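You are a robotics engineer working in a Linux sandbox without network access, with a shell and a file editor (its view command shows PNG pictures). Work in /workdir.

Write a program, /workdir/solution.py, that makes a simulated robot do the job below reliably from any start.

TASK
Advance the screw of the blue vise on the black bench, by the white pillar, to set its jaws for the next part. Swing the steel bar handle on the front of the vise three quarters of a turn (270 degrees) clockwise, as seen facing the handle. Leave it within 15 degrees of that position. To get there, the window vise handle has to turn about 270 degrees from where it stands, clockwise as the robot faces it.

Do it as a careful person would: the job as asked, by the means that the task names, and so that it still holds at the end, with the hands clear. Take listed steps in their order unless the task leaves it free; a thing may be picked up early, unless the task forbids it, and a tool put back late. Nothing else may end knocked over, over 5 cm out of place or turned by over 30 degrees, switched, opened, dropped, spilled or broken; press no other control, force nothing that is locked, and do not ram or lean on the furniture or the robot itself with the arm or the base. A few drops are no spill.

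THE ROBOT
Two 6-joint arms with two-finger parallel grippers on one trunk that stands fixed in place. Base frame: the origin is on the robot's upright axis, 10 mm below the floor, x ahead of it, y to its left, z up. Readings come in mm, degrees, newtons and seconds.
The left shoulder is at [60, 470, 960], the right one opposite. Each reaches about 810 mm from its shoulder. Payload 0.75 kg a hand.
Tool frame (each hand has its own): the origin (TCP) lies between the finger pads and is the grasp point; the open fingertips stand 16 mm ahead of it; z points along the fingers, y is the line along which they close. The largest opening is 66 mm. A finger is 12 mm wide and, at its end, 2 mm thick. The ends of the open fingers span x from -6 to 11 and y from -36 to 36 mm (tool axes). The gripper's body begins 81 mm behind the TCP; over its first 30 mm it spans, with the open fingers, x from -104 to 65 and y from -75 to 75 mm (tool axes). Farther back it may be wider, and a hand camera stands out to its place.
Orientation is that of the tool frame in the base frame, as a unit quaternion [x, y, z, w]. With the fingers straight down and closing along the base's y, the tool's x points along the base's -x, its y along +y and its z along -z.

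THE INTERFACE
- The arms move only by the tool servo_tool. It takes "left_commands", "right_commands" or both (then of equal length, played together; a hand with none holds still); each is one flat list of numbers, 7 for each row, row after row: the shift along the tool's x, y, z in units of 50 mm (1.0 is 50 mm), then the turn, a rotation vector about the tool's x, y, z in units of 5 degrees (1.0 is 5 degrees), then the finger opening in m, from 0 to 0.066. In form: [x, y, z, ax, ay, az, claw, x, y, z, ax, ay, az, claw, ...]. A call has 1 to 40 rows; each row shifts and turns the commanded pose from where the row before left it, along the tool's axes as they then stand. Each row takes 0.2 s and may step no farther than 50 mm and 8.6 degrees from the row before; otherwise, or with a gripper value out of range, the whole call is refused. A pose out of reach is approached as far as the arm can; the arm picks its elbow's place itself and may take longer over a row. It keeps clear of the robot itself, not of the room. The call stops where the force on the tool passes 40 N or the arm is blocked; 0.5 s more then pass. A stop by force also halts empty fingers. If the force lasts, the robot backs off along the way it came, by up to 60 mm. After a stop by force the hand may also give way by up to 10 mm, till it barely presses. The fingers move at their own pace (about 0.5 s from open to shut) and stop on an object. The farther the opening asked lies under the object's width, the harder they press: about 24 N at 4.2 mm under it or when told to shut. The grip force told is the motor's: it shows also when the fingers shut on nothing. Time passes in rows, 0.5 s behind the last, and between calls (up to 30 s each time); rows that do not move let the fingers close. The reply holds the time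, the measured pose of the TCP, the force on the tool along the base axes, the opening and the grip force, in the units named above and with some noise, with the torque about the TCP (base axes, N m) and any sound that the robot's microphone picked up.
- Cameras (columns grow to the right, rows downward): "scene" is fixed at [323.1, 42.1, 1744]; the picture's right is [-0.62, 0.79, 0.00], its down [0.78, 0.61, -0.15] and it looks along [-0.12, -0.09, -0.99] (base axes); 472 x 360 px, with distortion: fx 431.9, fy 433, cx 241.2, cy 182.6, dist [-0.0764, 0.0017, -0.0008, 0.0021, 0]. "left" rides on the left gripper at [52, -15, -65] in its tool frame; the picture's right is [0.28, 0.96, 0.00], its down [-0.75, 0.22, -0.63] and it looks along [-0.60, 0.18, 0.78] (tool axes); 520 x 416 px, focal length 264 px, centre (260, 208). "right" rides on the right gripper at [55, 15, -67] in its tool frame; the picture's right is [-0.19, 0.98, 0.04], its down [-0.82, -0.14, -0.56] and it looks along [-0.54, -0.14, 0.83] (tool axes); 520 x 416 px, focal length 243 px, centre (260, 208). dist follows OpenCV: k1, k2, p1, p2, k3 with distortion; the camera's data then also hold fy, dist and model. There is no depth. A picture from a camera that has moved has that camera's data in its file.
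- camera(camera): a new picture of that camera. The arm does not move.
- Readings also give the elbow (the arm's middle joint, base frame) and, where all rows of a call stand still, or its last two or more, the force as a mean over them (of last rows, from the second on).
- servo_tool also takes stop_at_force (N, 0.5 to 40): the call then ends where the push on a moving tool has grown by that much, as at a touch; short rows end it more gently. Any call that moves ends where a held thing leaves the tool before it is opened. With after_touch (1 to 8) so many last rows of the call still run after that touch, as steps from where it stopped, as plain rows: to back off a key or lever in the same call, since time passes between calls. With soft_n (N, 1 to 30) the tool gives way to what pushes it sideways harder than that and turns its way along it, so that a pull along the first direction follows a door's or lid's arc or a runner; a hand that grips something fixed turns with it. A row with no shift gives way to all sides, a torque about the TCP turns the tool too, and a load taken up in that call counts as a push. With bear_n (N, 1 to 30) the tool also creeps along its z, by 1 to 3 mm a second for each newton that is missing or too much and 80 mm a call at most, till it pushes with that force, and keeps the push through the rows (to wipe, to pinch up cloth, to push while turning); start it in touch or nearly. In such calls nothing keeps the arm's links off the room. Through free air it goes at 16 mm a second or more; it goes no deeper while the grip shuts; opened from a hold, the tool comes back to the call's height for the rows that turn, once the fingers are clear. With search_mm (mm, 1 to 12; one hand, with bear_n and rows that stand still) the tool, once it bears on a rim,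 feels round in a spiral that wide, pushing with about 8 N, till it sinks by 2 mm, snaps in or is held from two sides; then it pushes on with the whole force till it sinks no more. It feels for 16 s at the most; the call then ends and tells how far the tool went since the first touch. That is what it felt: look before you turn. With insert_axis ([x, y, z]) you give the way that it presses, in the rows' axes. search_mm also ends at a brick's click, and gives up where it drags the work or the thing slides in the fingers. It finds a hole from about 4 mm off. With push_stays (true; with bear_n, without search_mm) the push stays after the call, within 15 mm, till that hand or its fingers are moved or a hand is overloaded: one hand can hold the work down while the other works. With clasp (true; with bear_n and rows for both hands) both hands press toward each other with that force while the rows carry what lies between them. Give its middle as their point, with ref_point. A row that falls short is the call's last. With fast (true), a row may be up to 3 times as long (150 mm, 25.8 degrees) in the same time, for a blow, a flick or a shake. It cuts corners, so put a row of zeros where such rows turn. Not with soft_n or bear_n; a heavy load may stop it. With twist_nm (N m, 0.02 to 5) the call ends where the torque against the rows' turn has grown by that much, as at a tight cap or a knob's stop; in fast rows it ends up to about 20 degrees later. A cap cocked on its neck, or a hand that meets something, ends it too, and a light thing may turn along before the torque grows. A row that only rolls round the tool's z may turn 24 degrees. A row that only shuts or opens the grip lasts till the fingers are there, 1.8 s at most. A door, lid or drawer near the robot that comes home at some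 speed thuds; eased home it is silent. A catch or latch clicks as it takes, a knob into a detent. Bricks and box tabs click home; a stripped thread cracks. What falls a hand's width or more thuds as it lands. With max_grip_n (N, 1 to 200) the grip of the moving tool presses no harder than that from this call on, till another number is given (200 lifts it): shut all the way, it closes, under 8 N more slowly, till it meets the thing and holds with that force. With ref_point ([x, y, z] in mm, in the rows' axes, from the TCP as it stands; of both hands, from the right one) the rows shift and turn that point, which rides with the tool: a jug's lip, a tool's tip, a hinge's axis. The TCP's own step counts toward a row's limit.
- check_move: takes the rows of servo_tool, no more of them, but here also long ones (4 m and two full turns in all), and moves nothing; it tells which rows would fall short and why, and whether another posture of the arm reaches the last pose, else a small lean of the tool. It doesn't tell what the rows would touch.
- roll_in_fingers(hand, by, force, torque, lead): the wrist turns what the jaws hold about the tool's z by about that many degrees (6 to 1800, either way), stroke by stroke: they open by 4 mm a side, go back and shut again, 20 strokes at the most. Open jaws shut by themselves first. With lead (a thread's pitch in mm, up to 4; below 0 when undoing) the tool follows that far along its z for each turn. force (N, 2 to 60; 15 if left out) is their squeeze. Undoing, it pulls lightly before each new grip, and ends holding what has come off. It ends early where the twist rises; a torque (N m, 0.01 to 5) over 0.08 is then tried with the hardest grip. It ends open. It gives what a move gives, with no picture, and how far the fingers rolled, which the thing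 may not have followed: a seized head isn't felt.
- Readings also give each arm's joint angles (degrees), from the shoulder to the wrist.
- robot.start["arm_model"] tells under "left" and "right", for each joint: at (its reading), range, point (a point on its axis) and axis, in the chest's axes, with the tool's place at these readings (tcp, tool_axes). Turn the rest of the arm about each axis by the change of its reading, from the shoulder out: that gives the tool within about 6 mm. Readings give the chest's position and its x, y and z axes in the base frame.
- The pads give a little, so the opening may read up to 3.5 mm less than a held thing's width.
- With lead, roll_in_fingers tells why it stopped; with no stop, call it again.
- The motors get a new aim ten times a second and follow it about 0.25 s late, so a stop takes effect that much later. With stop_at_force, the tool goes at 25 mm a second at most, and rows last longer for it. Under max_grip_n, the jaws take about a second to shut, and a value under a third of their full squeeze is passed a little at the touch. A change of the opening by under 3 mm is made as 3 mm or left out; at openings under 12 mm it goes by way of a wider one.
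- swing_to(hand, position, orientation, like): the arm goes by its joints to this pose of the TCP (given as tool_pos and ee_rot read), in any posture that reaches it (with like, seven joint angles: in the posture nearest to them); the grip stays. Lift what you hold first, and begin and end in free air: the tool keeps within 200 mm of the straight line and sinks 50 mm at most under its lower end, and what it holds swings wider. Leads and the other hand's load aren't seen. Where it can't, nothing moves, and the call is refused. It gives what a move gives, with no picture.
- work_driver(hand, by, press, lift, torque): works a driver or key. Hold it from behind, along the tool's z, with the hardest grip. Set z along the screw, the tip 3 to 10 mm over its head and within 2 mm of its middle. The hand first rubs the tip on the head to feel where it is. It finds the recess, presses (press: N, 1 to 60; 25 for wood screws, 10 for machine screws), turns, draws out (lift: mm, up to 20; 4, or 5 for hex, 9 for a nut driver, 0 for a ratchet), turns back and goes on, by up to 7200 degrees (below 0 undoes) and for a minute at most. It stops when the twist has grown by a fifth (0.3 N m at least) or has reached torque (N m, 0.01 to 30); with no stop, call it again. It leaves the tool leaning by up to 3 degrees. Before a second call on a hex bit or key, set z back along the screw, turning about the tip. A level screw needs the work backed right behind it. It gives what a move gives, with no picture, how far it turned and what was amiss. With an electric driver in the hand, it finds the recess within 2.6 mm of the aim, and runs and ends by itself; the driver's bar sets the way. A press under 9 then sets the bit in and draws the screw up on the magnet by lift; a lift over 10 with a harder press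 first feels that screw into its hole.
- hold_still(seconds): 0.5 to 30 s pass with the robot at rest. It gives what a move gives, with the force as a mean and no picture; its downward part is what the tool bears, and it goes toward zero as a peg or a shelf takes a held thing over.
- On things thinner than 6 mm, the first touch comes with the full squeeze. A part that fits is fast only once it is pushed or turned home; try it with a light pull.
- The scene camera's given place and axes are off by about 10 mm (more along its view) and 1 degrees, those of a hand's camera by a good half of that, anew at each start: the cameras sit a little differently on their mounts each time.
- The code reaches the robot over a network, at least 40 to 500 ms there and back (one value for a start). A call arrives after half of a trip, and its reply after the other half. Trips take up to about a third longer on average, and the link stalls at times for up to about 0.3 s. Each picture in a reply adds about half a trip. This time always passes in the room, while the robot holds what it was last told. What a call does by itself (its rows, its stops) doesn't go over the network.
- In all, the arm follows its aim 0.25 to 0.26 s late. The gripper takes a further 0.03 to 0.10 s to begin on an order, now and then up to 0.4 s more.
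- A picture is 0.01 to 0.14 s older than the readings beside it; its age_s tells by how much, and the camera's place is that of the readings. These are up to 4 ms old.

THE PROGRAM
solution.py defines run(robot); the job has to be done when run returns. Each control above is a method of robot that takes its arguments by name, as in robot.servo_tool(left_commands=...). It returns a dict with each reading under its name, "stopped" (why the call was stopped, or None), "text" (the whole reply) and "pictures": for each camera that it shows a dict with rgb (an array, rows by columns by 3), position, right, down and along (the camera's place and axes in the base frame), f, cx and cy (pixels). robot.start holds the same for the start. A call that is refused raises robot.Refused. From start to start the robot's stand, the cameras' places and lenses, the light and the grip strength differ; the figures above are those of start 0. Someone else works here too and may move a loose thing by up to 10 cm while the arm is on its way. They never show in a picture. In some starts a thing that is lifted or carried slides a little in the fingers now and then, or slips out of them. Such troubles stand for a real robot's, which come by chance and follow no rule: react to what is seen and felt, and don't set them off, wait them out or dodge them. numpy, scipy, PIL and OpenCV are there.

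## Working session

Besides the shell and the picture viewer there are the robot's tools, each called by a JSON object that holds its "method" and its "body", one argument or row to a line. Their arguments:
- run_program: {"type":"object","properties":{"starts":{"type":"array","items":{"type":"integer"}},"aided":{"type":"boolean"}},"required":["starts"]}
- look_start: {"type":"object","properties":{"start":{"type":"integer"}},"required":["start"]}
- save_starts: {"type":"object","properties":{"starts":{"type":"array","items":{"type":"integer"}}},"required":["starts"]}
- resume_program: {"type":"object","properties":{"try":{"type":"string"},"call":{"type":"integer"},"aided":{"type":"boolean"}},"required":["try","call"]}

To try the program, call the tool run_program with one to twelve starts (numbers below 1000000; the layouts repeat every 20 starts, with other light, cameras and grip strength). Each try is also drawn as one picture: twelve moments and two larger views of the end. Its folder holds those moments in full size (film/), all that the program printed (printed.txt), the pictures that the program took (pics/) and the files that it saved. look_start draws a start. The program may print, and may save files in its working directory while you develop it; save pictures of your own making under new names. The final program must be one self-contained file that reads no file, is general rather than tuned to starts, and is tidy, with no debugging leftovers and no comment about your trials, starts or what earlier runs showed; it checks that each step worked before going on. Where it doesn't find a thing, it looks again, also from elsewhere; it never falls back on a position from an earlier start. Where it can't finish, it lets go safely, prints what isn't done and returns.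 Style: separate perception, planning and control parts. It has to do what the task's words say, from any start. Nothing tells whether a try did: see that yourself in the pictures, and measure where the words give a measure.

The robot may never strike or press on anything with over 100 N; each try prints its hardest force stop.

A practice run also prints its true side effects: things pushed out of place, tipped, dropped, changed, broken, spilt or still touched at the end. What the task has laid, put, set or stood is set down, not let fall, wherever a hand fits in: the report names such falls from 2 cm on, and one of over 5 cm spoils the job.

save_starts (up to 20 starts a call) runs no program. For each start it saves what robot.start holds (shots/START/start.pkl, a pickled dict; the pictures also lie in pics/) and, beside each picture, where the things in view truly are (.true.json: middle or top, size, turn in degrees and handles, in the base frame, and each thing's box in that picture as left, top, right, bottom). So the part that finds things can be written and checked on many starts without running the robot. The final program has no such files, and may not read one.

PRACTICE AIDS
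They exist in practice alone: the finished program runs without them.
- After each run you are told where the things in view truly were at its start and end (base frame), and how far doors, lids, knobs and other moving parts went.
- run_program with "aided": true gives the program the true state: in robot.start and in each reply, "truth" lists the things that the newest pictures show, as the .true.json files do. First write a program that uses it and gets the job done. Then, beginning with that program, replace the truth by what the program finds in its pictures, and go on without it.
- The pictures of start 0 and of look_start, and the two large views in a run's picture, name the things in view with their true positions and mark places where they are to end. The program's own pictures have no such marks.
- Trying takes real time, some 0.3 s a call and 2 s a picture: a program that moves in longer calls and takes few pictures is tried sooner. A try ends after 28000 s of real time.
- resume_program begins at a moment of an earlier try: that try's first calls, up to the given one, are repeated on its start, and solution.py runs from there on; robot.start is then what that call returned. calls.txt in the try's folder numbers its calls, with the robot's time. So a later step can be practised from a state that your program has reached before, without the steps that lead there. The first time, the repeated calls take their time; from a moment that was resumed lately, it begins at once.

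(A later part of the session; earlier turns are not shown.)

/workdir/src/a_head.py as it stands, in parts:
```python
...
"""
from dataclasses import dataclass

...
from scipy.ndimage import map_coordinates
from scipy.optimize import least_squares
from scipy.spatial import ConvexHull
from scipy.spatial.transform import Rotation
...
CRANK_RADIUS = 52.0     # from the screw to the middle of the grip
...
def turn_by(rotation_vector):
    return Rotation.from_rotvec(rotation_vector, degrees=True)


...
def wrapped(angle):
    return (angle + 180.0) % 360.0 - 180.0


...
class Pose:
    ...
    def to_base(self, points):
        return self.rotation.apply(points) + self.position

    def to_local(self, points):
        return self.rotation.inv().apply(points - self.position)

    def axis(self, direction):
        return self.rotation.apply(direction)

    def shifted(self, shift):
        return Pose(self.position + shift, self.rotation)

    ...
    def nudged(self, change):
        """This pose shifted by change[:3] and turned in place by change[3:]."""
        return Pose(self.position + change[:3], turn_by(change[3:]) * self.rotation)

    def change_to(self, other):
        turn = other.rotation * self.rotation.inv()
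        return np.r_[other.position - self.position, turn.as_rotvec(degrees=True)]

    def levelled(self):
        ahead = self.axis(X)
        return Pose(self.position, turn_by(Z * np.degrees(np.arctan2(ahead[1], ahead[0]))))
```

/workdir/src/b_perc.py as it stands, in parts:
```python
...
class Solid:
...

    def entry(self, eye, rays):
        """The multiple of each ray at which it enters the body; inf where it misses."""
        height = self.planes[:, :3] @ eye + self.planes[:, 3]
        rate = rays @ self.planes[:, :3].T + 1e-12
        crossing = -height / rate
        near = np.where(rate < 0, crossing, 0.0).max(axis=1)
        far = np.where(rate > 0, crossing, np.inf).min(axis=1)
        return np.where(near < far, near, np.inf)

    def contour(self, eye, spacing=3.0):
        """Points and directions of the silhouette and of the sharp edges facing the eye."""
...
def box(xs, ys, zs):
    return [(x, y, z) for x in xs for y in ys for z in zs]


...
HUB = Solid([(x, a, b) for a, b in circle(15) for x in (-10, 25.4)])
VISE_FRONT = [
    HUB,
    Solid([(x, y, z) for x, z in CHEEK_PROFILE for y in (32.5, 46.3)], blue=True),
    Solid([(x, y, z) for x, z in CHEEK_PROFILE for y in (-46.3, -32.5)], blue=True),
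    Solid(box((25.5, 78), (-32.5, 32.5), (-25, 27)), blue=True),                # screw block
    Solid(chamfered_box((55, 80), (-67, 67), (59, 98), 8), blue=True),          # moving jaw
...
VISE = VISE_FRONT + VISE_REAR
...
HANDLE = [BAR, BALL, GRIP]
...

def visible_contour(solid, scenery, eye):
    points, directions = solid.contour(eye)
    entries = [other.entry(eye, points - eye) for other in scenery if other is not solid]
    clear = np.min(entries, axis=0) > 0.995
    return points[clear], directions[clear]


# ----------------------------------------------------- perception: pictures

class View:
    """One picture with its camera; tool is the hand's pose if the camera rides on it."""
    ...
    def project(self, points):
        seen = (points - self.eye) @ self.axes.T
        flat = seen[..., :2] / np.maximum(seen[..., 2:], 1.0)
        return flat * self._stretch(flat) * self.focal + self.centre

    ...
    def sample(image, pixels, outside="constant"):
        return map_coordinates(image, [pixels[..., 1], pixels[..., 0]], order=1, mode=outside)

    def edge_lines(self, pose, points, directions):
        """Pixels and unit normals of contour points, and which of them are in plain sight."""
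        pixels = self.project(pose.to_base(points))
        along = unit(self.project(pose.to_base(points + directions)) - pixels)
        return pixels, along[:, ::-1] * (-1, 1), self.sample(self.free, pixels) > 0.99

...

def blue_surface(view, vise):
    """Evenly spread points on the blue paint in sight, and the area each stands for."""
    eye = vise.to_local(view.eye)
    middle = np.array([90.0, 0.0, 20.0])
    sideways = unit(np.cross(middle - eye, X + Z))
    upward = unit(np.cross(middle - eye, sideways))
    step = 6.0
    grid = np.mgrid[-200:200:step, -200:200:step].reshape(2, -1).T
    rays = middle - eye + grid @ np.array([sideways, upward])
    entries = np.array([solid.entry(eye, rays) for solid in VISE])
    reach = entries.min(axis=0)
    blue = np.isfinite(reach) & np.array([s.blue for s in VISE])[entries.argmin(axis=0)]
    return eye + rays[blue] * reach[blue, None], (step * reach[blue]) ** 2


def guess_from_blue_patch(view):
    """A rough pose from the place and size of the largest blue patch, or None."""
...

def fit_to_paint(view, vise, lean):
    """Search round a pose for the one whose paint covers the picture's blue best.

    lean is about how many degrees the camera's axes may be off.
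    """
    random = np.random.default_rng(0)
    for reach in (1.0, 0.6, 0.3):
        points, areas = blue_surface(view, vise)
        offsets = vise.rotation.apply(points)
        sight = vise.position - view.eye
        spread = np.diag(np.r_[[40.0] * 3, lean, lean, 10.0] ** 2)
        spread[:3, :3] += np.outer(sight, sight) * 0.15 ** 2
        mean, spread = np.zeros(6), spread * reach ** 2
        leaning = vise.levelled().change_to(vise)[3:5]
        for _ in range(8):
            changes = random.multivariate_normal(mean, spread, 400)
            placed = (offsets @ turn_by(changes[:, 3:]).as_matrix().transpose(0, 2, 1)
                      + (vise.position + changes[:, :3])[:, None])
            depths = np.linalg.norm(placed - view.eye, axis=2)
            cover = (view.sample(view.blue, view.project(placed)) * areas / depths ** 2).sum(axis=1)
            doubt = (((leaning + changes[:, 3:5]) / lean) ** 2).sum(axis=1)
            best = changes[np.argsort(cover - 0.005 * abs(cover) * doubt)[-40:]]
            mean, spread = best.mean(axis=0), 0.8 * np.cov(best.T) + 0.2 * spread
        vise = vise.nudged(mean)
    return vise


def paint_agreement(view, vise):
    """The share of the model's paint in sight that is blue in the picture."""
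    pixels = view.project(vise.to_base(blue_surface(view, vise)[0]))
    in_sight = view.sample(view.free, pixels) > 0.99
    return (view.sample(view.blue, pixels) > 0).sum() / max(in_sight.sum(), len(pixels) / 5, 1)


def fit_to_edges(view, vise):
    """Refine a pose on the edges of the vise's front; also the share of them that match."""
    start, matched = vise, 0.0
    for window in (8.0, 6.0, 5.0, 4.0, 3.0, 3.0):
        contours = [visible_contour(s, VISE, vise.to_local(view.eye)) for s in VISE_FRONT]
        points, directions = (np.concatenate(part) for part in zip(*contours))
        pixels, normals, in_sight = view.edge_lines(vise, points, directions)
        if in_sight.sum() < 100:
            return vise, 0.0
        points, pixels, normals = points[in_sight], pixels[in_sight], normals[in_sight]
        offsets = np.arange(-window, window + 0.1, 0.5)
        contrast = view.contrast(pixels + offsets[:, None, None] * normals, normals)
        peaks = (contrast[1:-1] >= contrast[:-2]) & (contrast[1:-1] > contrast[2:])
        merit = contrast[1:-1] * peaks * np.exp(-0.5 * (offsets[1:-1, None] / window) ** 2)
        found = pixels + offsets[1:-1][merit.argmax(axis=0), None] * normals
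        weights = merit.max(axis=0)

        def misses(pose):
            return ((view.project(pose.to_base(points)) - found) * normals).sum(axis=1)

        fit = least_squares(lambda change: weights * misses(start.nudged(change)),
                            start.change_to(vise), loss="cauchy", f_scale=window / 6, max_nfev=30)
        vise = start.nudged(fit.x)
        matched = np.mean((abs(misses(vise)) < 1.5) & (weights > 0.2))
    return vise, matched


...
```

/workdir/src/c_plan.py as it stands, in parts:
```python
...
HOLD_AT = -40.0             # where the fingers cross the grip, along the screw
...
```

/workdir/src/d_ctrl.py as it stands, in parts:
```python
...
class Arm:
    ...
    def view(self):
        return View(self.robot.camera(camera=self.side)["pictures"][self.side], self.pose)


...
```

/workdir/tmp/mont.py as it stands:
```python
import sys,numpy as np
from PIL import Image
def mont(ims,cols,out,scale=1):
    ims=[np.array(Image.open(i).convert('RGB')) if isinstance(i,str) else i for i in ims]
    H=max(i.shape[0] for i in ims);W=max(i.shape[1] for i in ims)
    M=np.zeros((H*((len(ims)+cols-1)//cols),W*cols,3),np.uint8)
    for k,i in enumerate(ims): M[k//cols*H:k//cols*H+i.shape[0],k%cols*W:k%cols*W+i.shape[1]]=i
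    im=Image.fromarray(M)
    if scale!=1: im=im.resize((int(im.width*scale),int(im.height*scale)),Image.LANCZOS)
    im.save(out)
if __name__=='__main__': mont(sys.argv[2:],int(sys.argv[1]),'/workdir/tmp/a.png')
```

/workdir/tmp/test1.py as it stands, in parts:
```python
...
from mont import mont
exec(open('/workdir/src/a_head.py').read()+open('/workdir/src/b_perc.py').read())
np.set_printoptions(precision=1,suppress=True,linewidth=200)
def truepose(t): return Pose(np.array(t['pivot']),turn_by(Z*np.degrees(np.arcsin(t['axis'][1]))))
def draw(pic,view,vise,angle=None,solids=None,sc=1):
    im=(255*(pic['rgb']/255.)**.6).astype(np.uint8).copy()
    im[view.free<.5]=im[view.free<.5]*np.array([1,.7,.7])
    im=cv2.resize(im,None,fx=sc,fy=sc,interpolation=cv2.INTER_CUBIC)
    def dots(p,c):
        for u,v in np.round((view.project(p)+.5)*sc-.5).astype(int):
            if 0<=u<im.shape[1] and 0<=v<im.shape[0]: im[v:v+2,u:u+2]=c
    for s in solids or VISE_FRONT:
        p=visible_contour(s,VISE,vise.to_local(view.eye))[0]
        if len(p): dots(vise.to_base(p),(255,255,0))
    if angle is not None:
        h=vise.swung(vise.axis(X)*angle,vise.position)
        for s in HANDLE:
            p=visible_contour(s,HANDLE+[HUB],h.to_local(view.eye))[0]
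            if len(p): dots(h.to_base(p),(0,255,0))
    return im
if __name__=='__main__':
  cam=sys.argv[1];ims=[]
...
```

View /workdir/tmp/a.png

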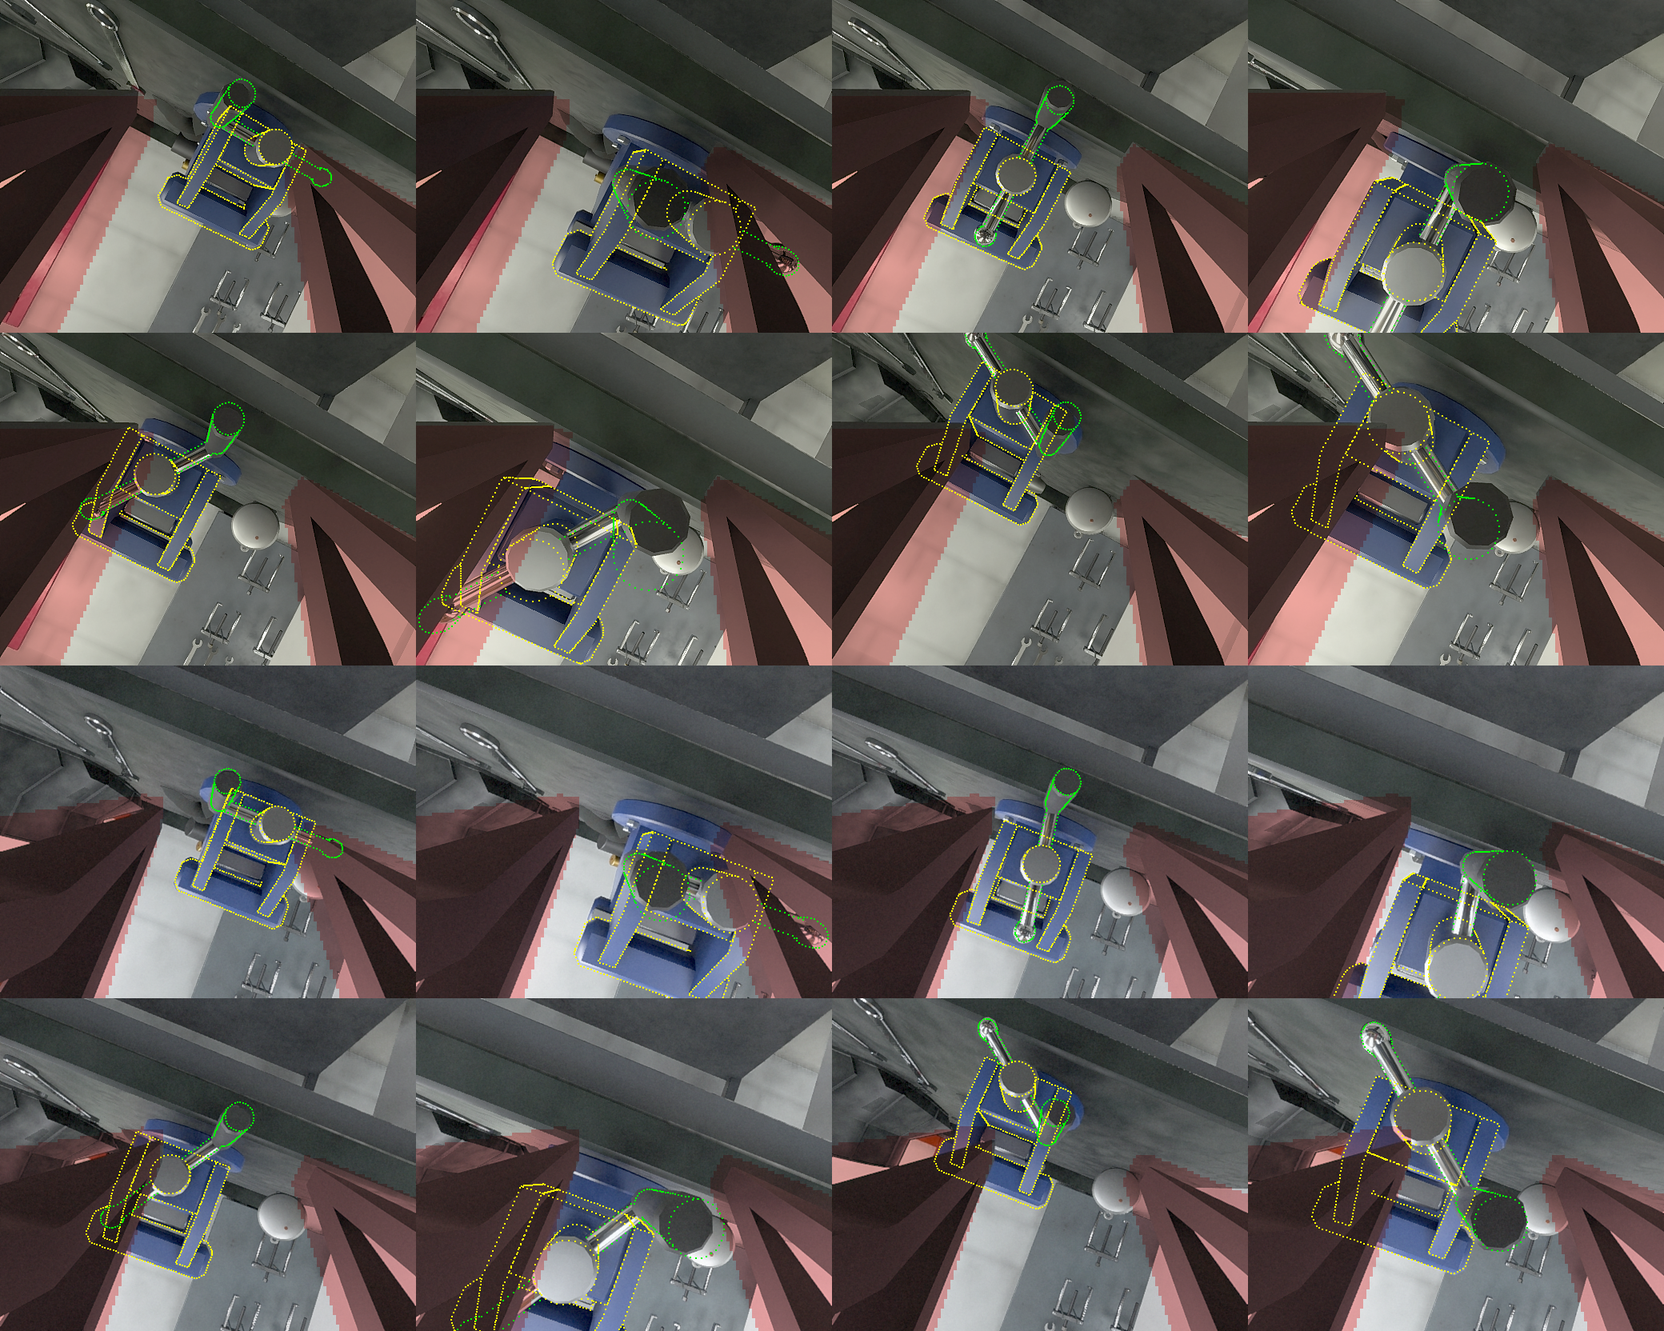

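```bash
cd /workdir; python3 - <<'E'
s=open('src/b_perc.py').read()
s=s.replace('''    def entry(self, eye, rays):''','''    def turned(self, angle):
        """A copy that is turned about the x axis."""
        matrix = np.eye(4)
        matrix[:3, :3] = turn_by(X * angle).as_matrix().T
        twin = copy(self)
        twin.faces, twin.planes = self.faces @ matrix, self.planes @ matrix
        twin.edges = self.edges @ matrix[:3, :3]
        return twin

    def entry(self, eye, rays):''')
a=s.index('def visible_contour');b=s.index('# ----------------------------------------------------- perception: pictures')
s=s[:a]+'''def visible_contours(solids, scenery, eye):
    """Contour points that nothing hides, their directions, and the index of each one's solid."""
    parts = []
    for index, solid in enumerate(solids):
        points, directions = solid.contour(eye)
        entries = [other.entry(eye, points - eye) for other in scenery if other is not solid]
        clear = np.min(entries, axis=0) > 0.995
        parts.append((points[clear], directions[clear], np.full(clear.sum(), index)))
    return [np.concatenate(part) for part in zip(*parts)]


'''+s[b:]
s=s.replace('''def fit_to_paint(view, vise, lean):
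    """Search round a pose for the one whose paint covers the picture's blue best.

    lean is about how many degrees the camera's axes may be off.
    """''','''def fit_to_paint(view, vise, lean):
    """Search widely round a pose for the one whose paint covers the picture's blue best.

    lean is about how many degrees the camera's axes may be off.
    """''')
a=s.index('def fit_to_edges')
s=s[:a]+'''def slide_to_edges(view, vise, angle):
    """Shift a nearly right pose across the screw to where its edges show best."""
    handle = [solid.turned(angle) for solid in HANDLE]
    points, directions, _ = visible_contours(VISE_FRONT + handle, VISE + handle,
                                             vise.to_local(view.eye))
    normals = view.edge_lines(vise, points, directions)[1]
    steps = np.arange(-18.0, 18.1, 1.5)
    shifts = vise.rotation.apply(box((-5.0, 0.0, 5.0), steps, steps))
    pixels = view.project(vise.to_base(points) + shifts[:, None])
    scores = ((view.contrast(pixels, normals) - 0.2) * view.sample(view.free, pixels)).sum(axis=1)
    return vise.shifted(shifts[scores.argmax()])


def nearest_edges(view, pixels, normals, window):
    """The likeliest edge within window pixels along each normal, and its merit from 0 to 1."""
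    offsets = np.arange(-window, window + 0.1, 0.5)
    contrast = view.contrast(pixels + offsets[:, None, None] * normals, normals)
    peaks = (contrast[1:-1] >= contrast[:-2]) & (contrast[1:-1] > contrast[2:])
    merit = contrast[1:-1] * peaks * np.exp(-0.5 * (offsets[1:-1, None] / window) ** 2)
    return pixels + offsets[1:-1][merit.argmax(axis=0), None] * normals, merit.max(axis=0)


def fit_to_edges(view, vise, angle=None, windows=(8, 6, 5, 4, 3, 3), firmness=0.01):
    """Refine the vise's pose, and the handle's angle if one is given, on their edges.

    firmness holds the given turn and angle against the picture's pull.
    """
    penalty = np.diag([0.01] * 3 + [firmness] * 4)
    handle = [] if angle is None else [solid.turned(angle) for solid in HANDLE]
    points, directions, owners = visible_contours(VISE_FRONT + handle, VISE + handle,
                                                  vise.to_local(view.eye))
    on_handle = (owners >= len(VISE_FRONT))[:, None]

    def pixels_at(change):
        moved = np.where(on_handle, turn_by(X * change[6]).apply(points), points)
        return view.project(vise.nudged(change[:6]).to_base(moved))

    _, normals, in_sight = view.edge_lines(vise, points, directions)
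    if in_sight.sum() < 100:
        return Sighting(vise, angle, 0.0)
    change = np.zeros(7)
    for window in windows:
        pixels = pixels_at(change)
        found, merit = nearest_edges(view, pixels, normals, window)
        slopes = np.array([((pixels_at(change + 0.1 * step) - pixels) * normals).sum(axis=1) / 0.1
                           for step in np.eye(7)])
        for scale in window * np.array([0.6, 0.4, 0.25, 0.2, 0.2]):
            misses = ((pixels_at(change) - found) * normals).sum(axis=1)
            weighted = slopes * in_sight * merit ** 2 / (1 + (merit * misses / scale) ** 2)
            change -= np.linalg.solve(weighted @ slopes.T + penalty,
                                      weighted @ misses + penalty @ change)
    match = np.mean(((abs(misses) < 1.5) & (merit > 0.2))[in_sight])
    return Sighting(vise.nudged(change[:6]), None if angle is None else angle + change[6], match)


def handle_evidence(view, vise, angle):
    """How well the picture shows the outlines of the bar, its ball and its grip at this angle."""
    handle = [solid.turned(angle) for solid in HANDLE]
    points, directions, owners = visible_contours(handle, handle + [HUB], vise.to_local(view.eye))
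    pixels, normals, in_sight = view.edge_lines(vise, points, directions)
    across = view.contrast(pixels, normals) - view.contrast(pixels, normals[:, ::-1] * (-1, 1))
    return (across * in_sight / np.bincount(owners).clip(min=15)[owners]).sum()


def rough_handle_angle(view, vise, near):
    """The handle's angle, within a quarter turn of near if that is given; None if unclear."""
    angles = np.arange(-180.0, 180.0, 2) if near is None else near + np.arange(-88.0, 90.0, 2)
    scores = np.array([handle_evidence(view, vise, angle) for angle in angles])
    best = angles[scores.argmax()]
    rival = scores[abs(wrapped(angles - best)) > 15].max()
    return best if scores.max() > max(0.25, rival + 0.1) else None


def spot_vise(view):
    """The vise's rough pose in a picture from afar, or None."""
    guess = guess_from_blue_patch(view)
    if guess is None:
        return None
    vise = fit_to_paint(view, guess, lean=1.0)
    return vise.levelled() if paint_agreement(view, vise) > 0.7 else None


def locate_vise(view, expected=None):
    """The vise's pose in a picture of the hand's camera, or None if nothing fits well."""
    guesses = [guess for guess in (expected, guess_from_blue_patch(view)) if guess is not None]
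    guesses += [fit_to_paint(view, guess, lean=4.0) for guess in guesses]
    fits = [fit_to_edges(view, fit_to_edges(view, guess).vise) for guess in guesses]
    fits = [fit for fit in fits if fit.match > LEAST_MATCH and fit.vise.axis(Z)[2] > 0.96
            and paint_agreement(view, fit.vise) > 0.6]
    return max(fits, key=lambda fit: fit.match).vise if fits else None


def sight_handle(view, expected, near):
    """The vise's pose and its handle's angle, or None if either is unclear."""
    vise = locate_vise(view, expected)
    angle = None if vise is None else rough_handle_angle(view, vise, near)
    if angle is None:
        return None
    sighting = fit_to_edges(view, vise, angle, windows=(5, 4, 3, 3), firmness=0.3)
    return sighting if sighting.match > LEAST_MATCH else None


def sight_again(view, earlier):
    """Renew a sighting after the hand has shifted without turning; None if it does not fit."""
    vise = slide_to_edges(view, earlier.vise, earlier.angle)
    sighting = fit_to_edges(view, vise, earlier.angle, windows=(6, 5, 4, 3, 3), firmness=8.0)
    return sighting if sighting.match > LEAST_MATCH else None


'''
s=s.replace('''def blue_surface(view, vise):''','''# ------------------------------------------------------ perception: fitting

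LEAST_MATCH = 0.55


@dataclass
class Sighting:
    vise: Pose
    angle: float | None
    match: float            # share of the model's edges that the picture bears out


def blue_surface(view, vise):''')
open('src/b_perc.py','w').write(s)
s=open('src/a_head.py').read()
s=s.replace('from dataclasses','from copy import copy\nfrom dataclasses').replace('from scipy.optimize import least_squares\n','')
open('src/a_head.py','w').write(s)
s=open('tmp/test1.py').read()
a=s.index('    for s in solids or VISE_FRONT');b=s.index('    return im')
s=s[:a]+'''    h=[] if angle is None else [s.turned(angle) for s in HANDLE]
    dots(vise.to_base(visible_contours((solids or VISE_FRONT)+h,VISE+h,vise.to_local(view.eye))[0]),(255,255,0))
'''+s[b:]
open('tmp/test1.py','w').write(s)
E
cat > tmp/test2.py <<'E'
exec(open('/workdir/tmp/test1.py').read().split("if __name__")[0]+open('/workdir/src/c_plan.py').read())
def load(run):
    S=pickle.load(open(f'/workdir/runs/{run}/shots.pkl','rb'))
    for s in S: s['tool']=Pose(np.array(s['pos']),Rotation.from_quat(s['rot']))
    return S
if __name__=='__main__':
  ims=[]
  for st in (4,7,15,9,16,18):
    S=load(f'007_start{st}');print('==',st)
    vise=None
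    for k in range(3,min(len(S)-5,45),6):
        t0=time.time()
        v=View(S[k]['pic'],S[k]['tool']);si=sight_handle(v,vise,None);a=S[k]['truth']['now']
        if si is None: print(a,'NONE');continue
        vise=si.vise
        G=lambda si: si.vise.to_base(turn_by(X*si.angle).apply([HOLD_AT,-CRANK_RADIUS,0]));out=[]
        for j in (1,2,3):
            s=S[k+j];v=View(s['pic'],s['tool']);e=sight_again(v,si)
            if e is None: out.append('none');continue
            out.append(f"{vise.rotation.inv().apply(G(e)-G(si))} {e.match:.2f}")
            if st in (4,9) and k in (3,15,21,33) and j in (1,): ims.append(draw(s['pic'],v,e.vise,e.angle))
        print(round(a),f"{wrapped(si.angle-a):.1f} {si.match:.2f}",truepose(S[k]['truth']).change_to(vise)[3:],*out,round(time.time()-t0))
  mont(ims,4,'/workdir/tmp/a.png',.8)
E
python3 tmp/test2.py | sed 's/  */ /g'
```

```text
== 4
0 1.3 0.81 [ 0.2 2. -0.6] [1.2 1.5 1.3] 0.74 [1.6 1.8 2.9] 0.76 [1.1 3.3 3.1] 0.82 2
49 0.3 0.80 [-0.1 0.4 -2.7] [1.7 1.7 1.8] 0.80 [2.7 2.4 3.3] 0.79 [1.9 3.9 2. ] 0.69 2
90 -0.5 0.82 [ 0.4 1.2 -1.3] [2.1 2.3 1.5] 0.84 [2.1 3.3 3.9] 0.88 [2.9 4.1 4.4] 0.81 2
125 -0.7 0.82 [ 0.2 -0.3 -2.1] [3.4 2.7 1. ] 0.80 [3.2 3.3 3.4] 0.76 [-2. 4.4 3.5] 0.67 2
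163 1.0 0.73 [ 0.3 7.7 -1. ] [ 0.9 -1.9 4. ] 0.72 [ 0.4 -0.4 13. ] 0.73 [-4.6 1.3 13.5] 0.69 2
209 -1.2 0.87 [ 0.2 1.7 -1.3] [-1. 1.4 0.8] 0.72 [-0.1 2.7 1. ] 0.68 [-0.8 3.8 2.3] 0.66 2
242 -0.1 0.76 [ 0.5 -0.3 0.1] [-0.1 -0.8 0.2] 0.75 [-0.7 0. 2. ] 0.66 [0.1 1.8 2.2] 0.66 2
== 7
0 0.1 0.75 [-4.9 -2.3 -2.3] [-1.6 1.5 -6. ] 0.64 [ 4.5 2.9 -7.8] 0.66 none 2
54 0.6 0.80 [-3.4 -0.7 1.1] [-1.2 3.3 -1.5] 0.79 [-2.1 4.3 0.1] 0.77 [-3.5 4.7 -2. ] 0.72 2
90 -0.8 0.80 [-3.4 -1.3 0.9] [-2. 2.8 1.6] 0.76 [-3.1 4.1 0.8] 0.77 [-2.9 5. -0.5] 0.81 2
118 -0.3 0.76 [-3.5 -1.4 -0.1] [-0.4 3.6 1.9] 0.77 [-4.6 3.4 1.6] 0.75 [-5.7 4.5 1.4] 0.67 2
157 0.8 0.77 [-3.4 -1.2 0.8] [2.7 0.1 3.5] 0.72 [6.3 1.3 5.6] 0.75 [-4.6 1.3 2.5] 0.74 2
189 -0.7 0.76 [-3.5 -0.9 0.6] [0.6 0.5 3.4] 0.65 [-1.2 1.3 3.3] 0.79 [-1.9 1.3 3. ] 0.70 2
233 0.8 0.73 [-3.7 -2. -0.9] [ 3.6 -1.7 0.3] 0.71 [ 0.7 -0.2 1.7] 0.70 [ 2.9 -2.4 -3.6] 0.61 2
== 15
0 1.2 0.77 [0.7 3.3 2.5] [ 1.1 -0.8 3.9] 0.72 [-1. -1.7 8.2] 0.75 [-0.8 -1.6 10.1] 0.73 2
53 0.1 0.77 [-0.2 5.6 -0.4] [5.4 0.4 4.7] 0.78 [7.7 1. 7.7] 0.76 [ 4.9 1. 14.3] 0.66 2
97.5 NONE
131 -0.9 0.83 [0.5 2.2 0.3] [7.9 1.9 5.1] 0.77 [8.1 1. 9.4] 0.74 [ 4.4 2.1 10.8] 0.73 2
170 -1.6 0.81 [0.3 2.9 0.8] [ 3.5 -0.1 4. ] 0.68 [3.8 0.3 9.5] 0.76 [ 5.7 0.3 11.2] 0.67 2
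226 -0.2 0.76 [0.4 4.1 1. ] [-1.3 -2.5 -0.1] 0.73 [-0.1 -3. 3.8] 0.71 [ 1.6 -2. 7. ] 0.70 2
275 0.7 0.77 [0.5 3.2 1.5] [-4.2 -2.5 0.6] 0.78 [-1.6 -1.9 3.8] 0.79 [-0.3 -1.5 6.6] 0.75 2
== 9
0 1.2 0.76 [-1.7 -0.5 -3.1] [0.5 0.7 2.2] 0.72 [2. 1.9 3.9] 0.72 [1.8 3.3 1.9] 0.67 2
42 0.4 0.77 [-2.1 1.1 -3.9] [1.3 1.9 0.9] 0.79 [ 2.6 3.9 -0.4] 0.77 [2.4 4.6 2.4] 0.65 2
82 0.5 0.82 [-1.3 0.3 -1.7] [1. 4.4 1.8] 0.79 [1.6 5.2 3.3] 0.83 [1.5 6.3 3.8] 0.82 2
123 -0.9 0.83 [-1.2 0.2 -2.3] [4.1 4.7 1.8] 0.73 [0.6 5.2 4.1] 0.73 [-1.1 5.6 5.5] 0.77 2
167 -0.5 0.81 [-1.9 0.3 -3.7] [0.2 2.4 3.2] 0.76 [0.4 3.4 4.4] 0.78 [-0. 5.4 5. ] 0.75 2
220 -0.5 0.79 [-1.2 1.6 -1.8] [-1.7 -1.2 2.8] 0.74 [-1.9 0.5 4.3] 0.69 [-0.3 2.7 5.2] 0.70 2
281 0.8 0.80 [-2.2 0.3 -3.5] [ 1.6 -1.5 -0.3] 0.72 [ 2.1 -0.3 0.5] 0.74 [1.9 1.8 2.7] 0.69 2
== 16
0 -0.2 0.77 [ 0. 1. -0.9] [ 1.3 -0.8 1.1] 0.74 [ 3.2 -1.7 -1.4] 0.74 [ 4. -1.8 2.2] 0.83 2
50.3 NONE
105.7 NONE
161.5 NONE
215.6 NONE
242.4 NONE
== 18
0 0.3 0.78 [-2.3 0.2 0.9] [ 2.3 1.4 -1.6] 0.69 [-0.1 1.4 0.2] 0.76 [-4.6 2.2 0.9] 0.66 2
51 2.9 0.79 [-1.9 -0.6 2.2] [0.7 3.9 1.1] 0.75 [-1. 4.4 1.4] 0.79 [0.2 5.7 1.4] 0.71 2
94 -0.6 0.83 [-2.7 0.5 0. ] [0.1 5.1 1.5] 0.85 [1.1 5.6 2.6] 0.85 [1.3 6.5 2.8] 0.81 2
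129 -0.5 0.85 [-2.8 1. -0.1] [0.5 2.8 1.8] 0.79 [-0.4 3.5 5.2] 0.79 [-4.5 4. 2.9] 0.83 2
171 -1.1 0.80 [-2.8 1.3 -0.3] [1.9 1.3 2.5] 0.72 [2.3 3.1 3.9] 0.76 [0.3 2.8 5.4] 0.73 2
218 0.1 0.79 [-3.3 -0.9 -2.2] [ 2.6 -3.3 2.1] 0.75 [ 1.4 -0.6 3.6] 0.72 [0.9 0.5 1. ] 0.66 2
```

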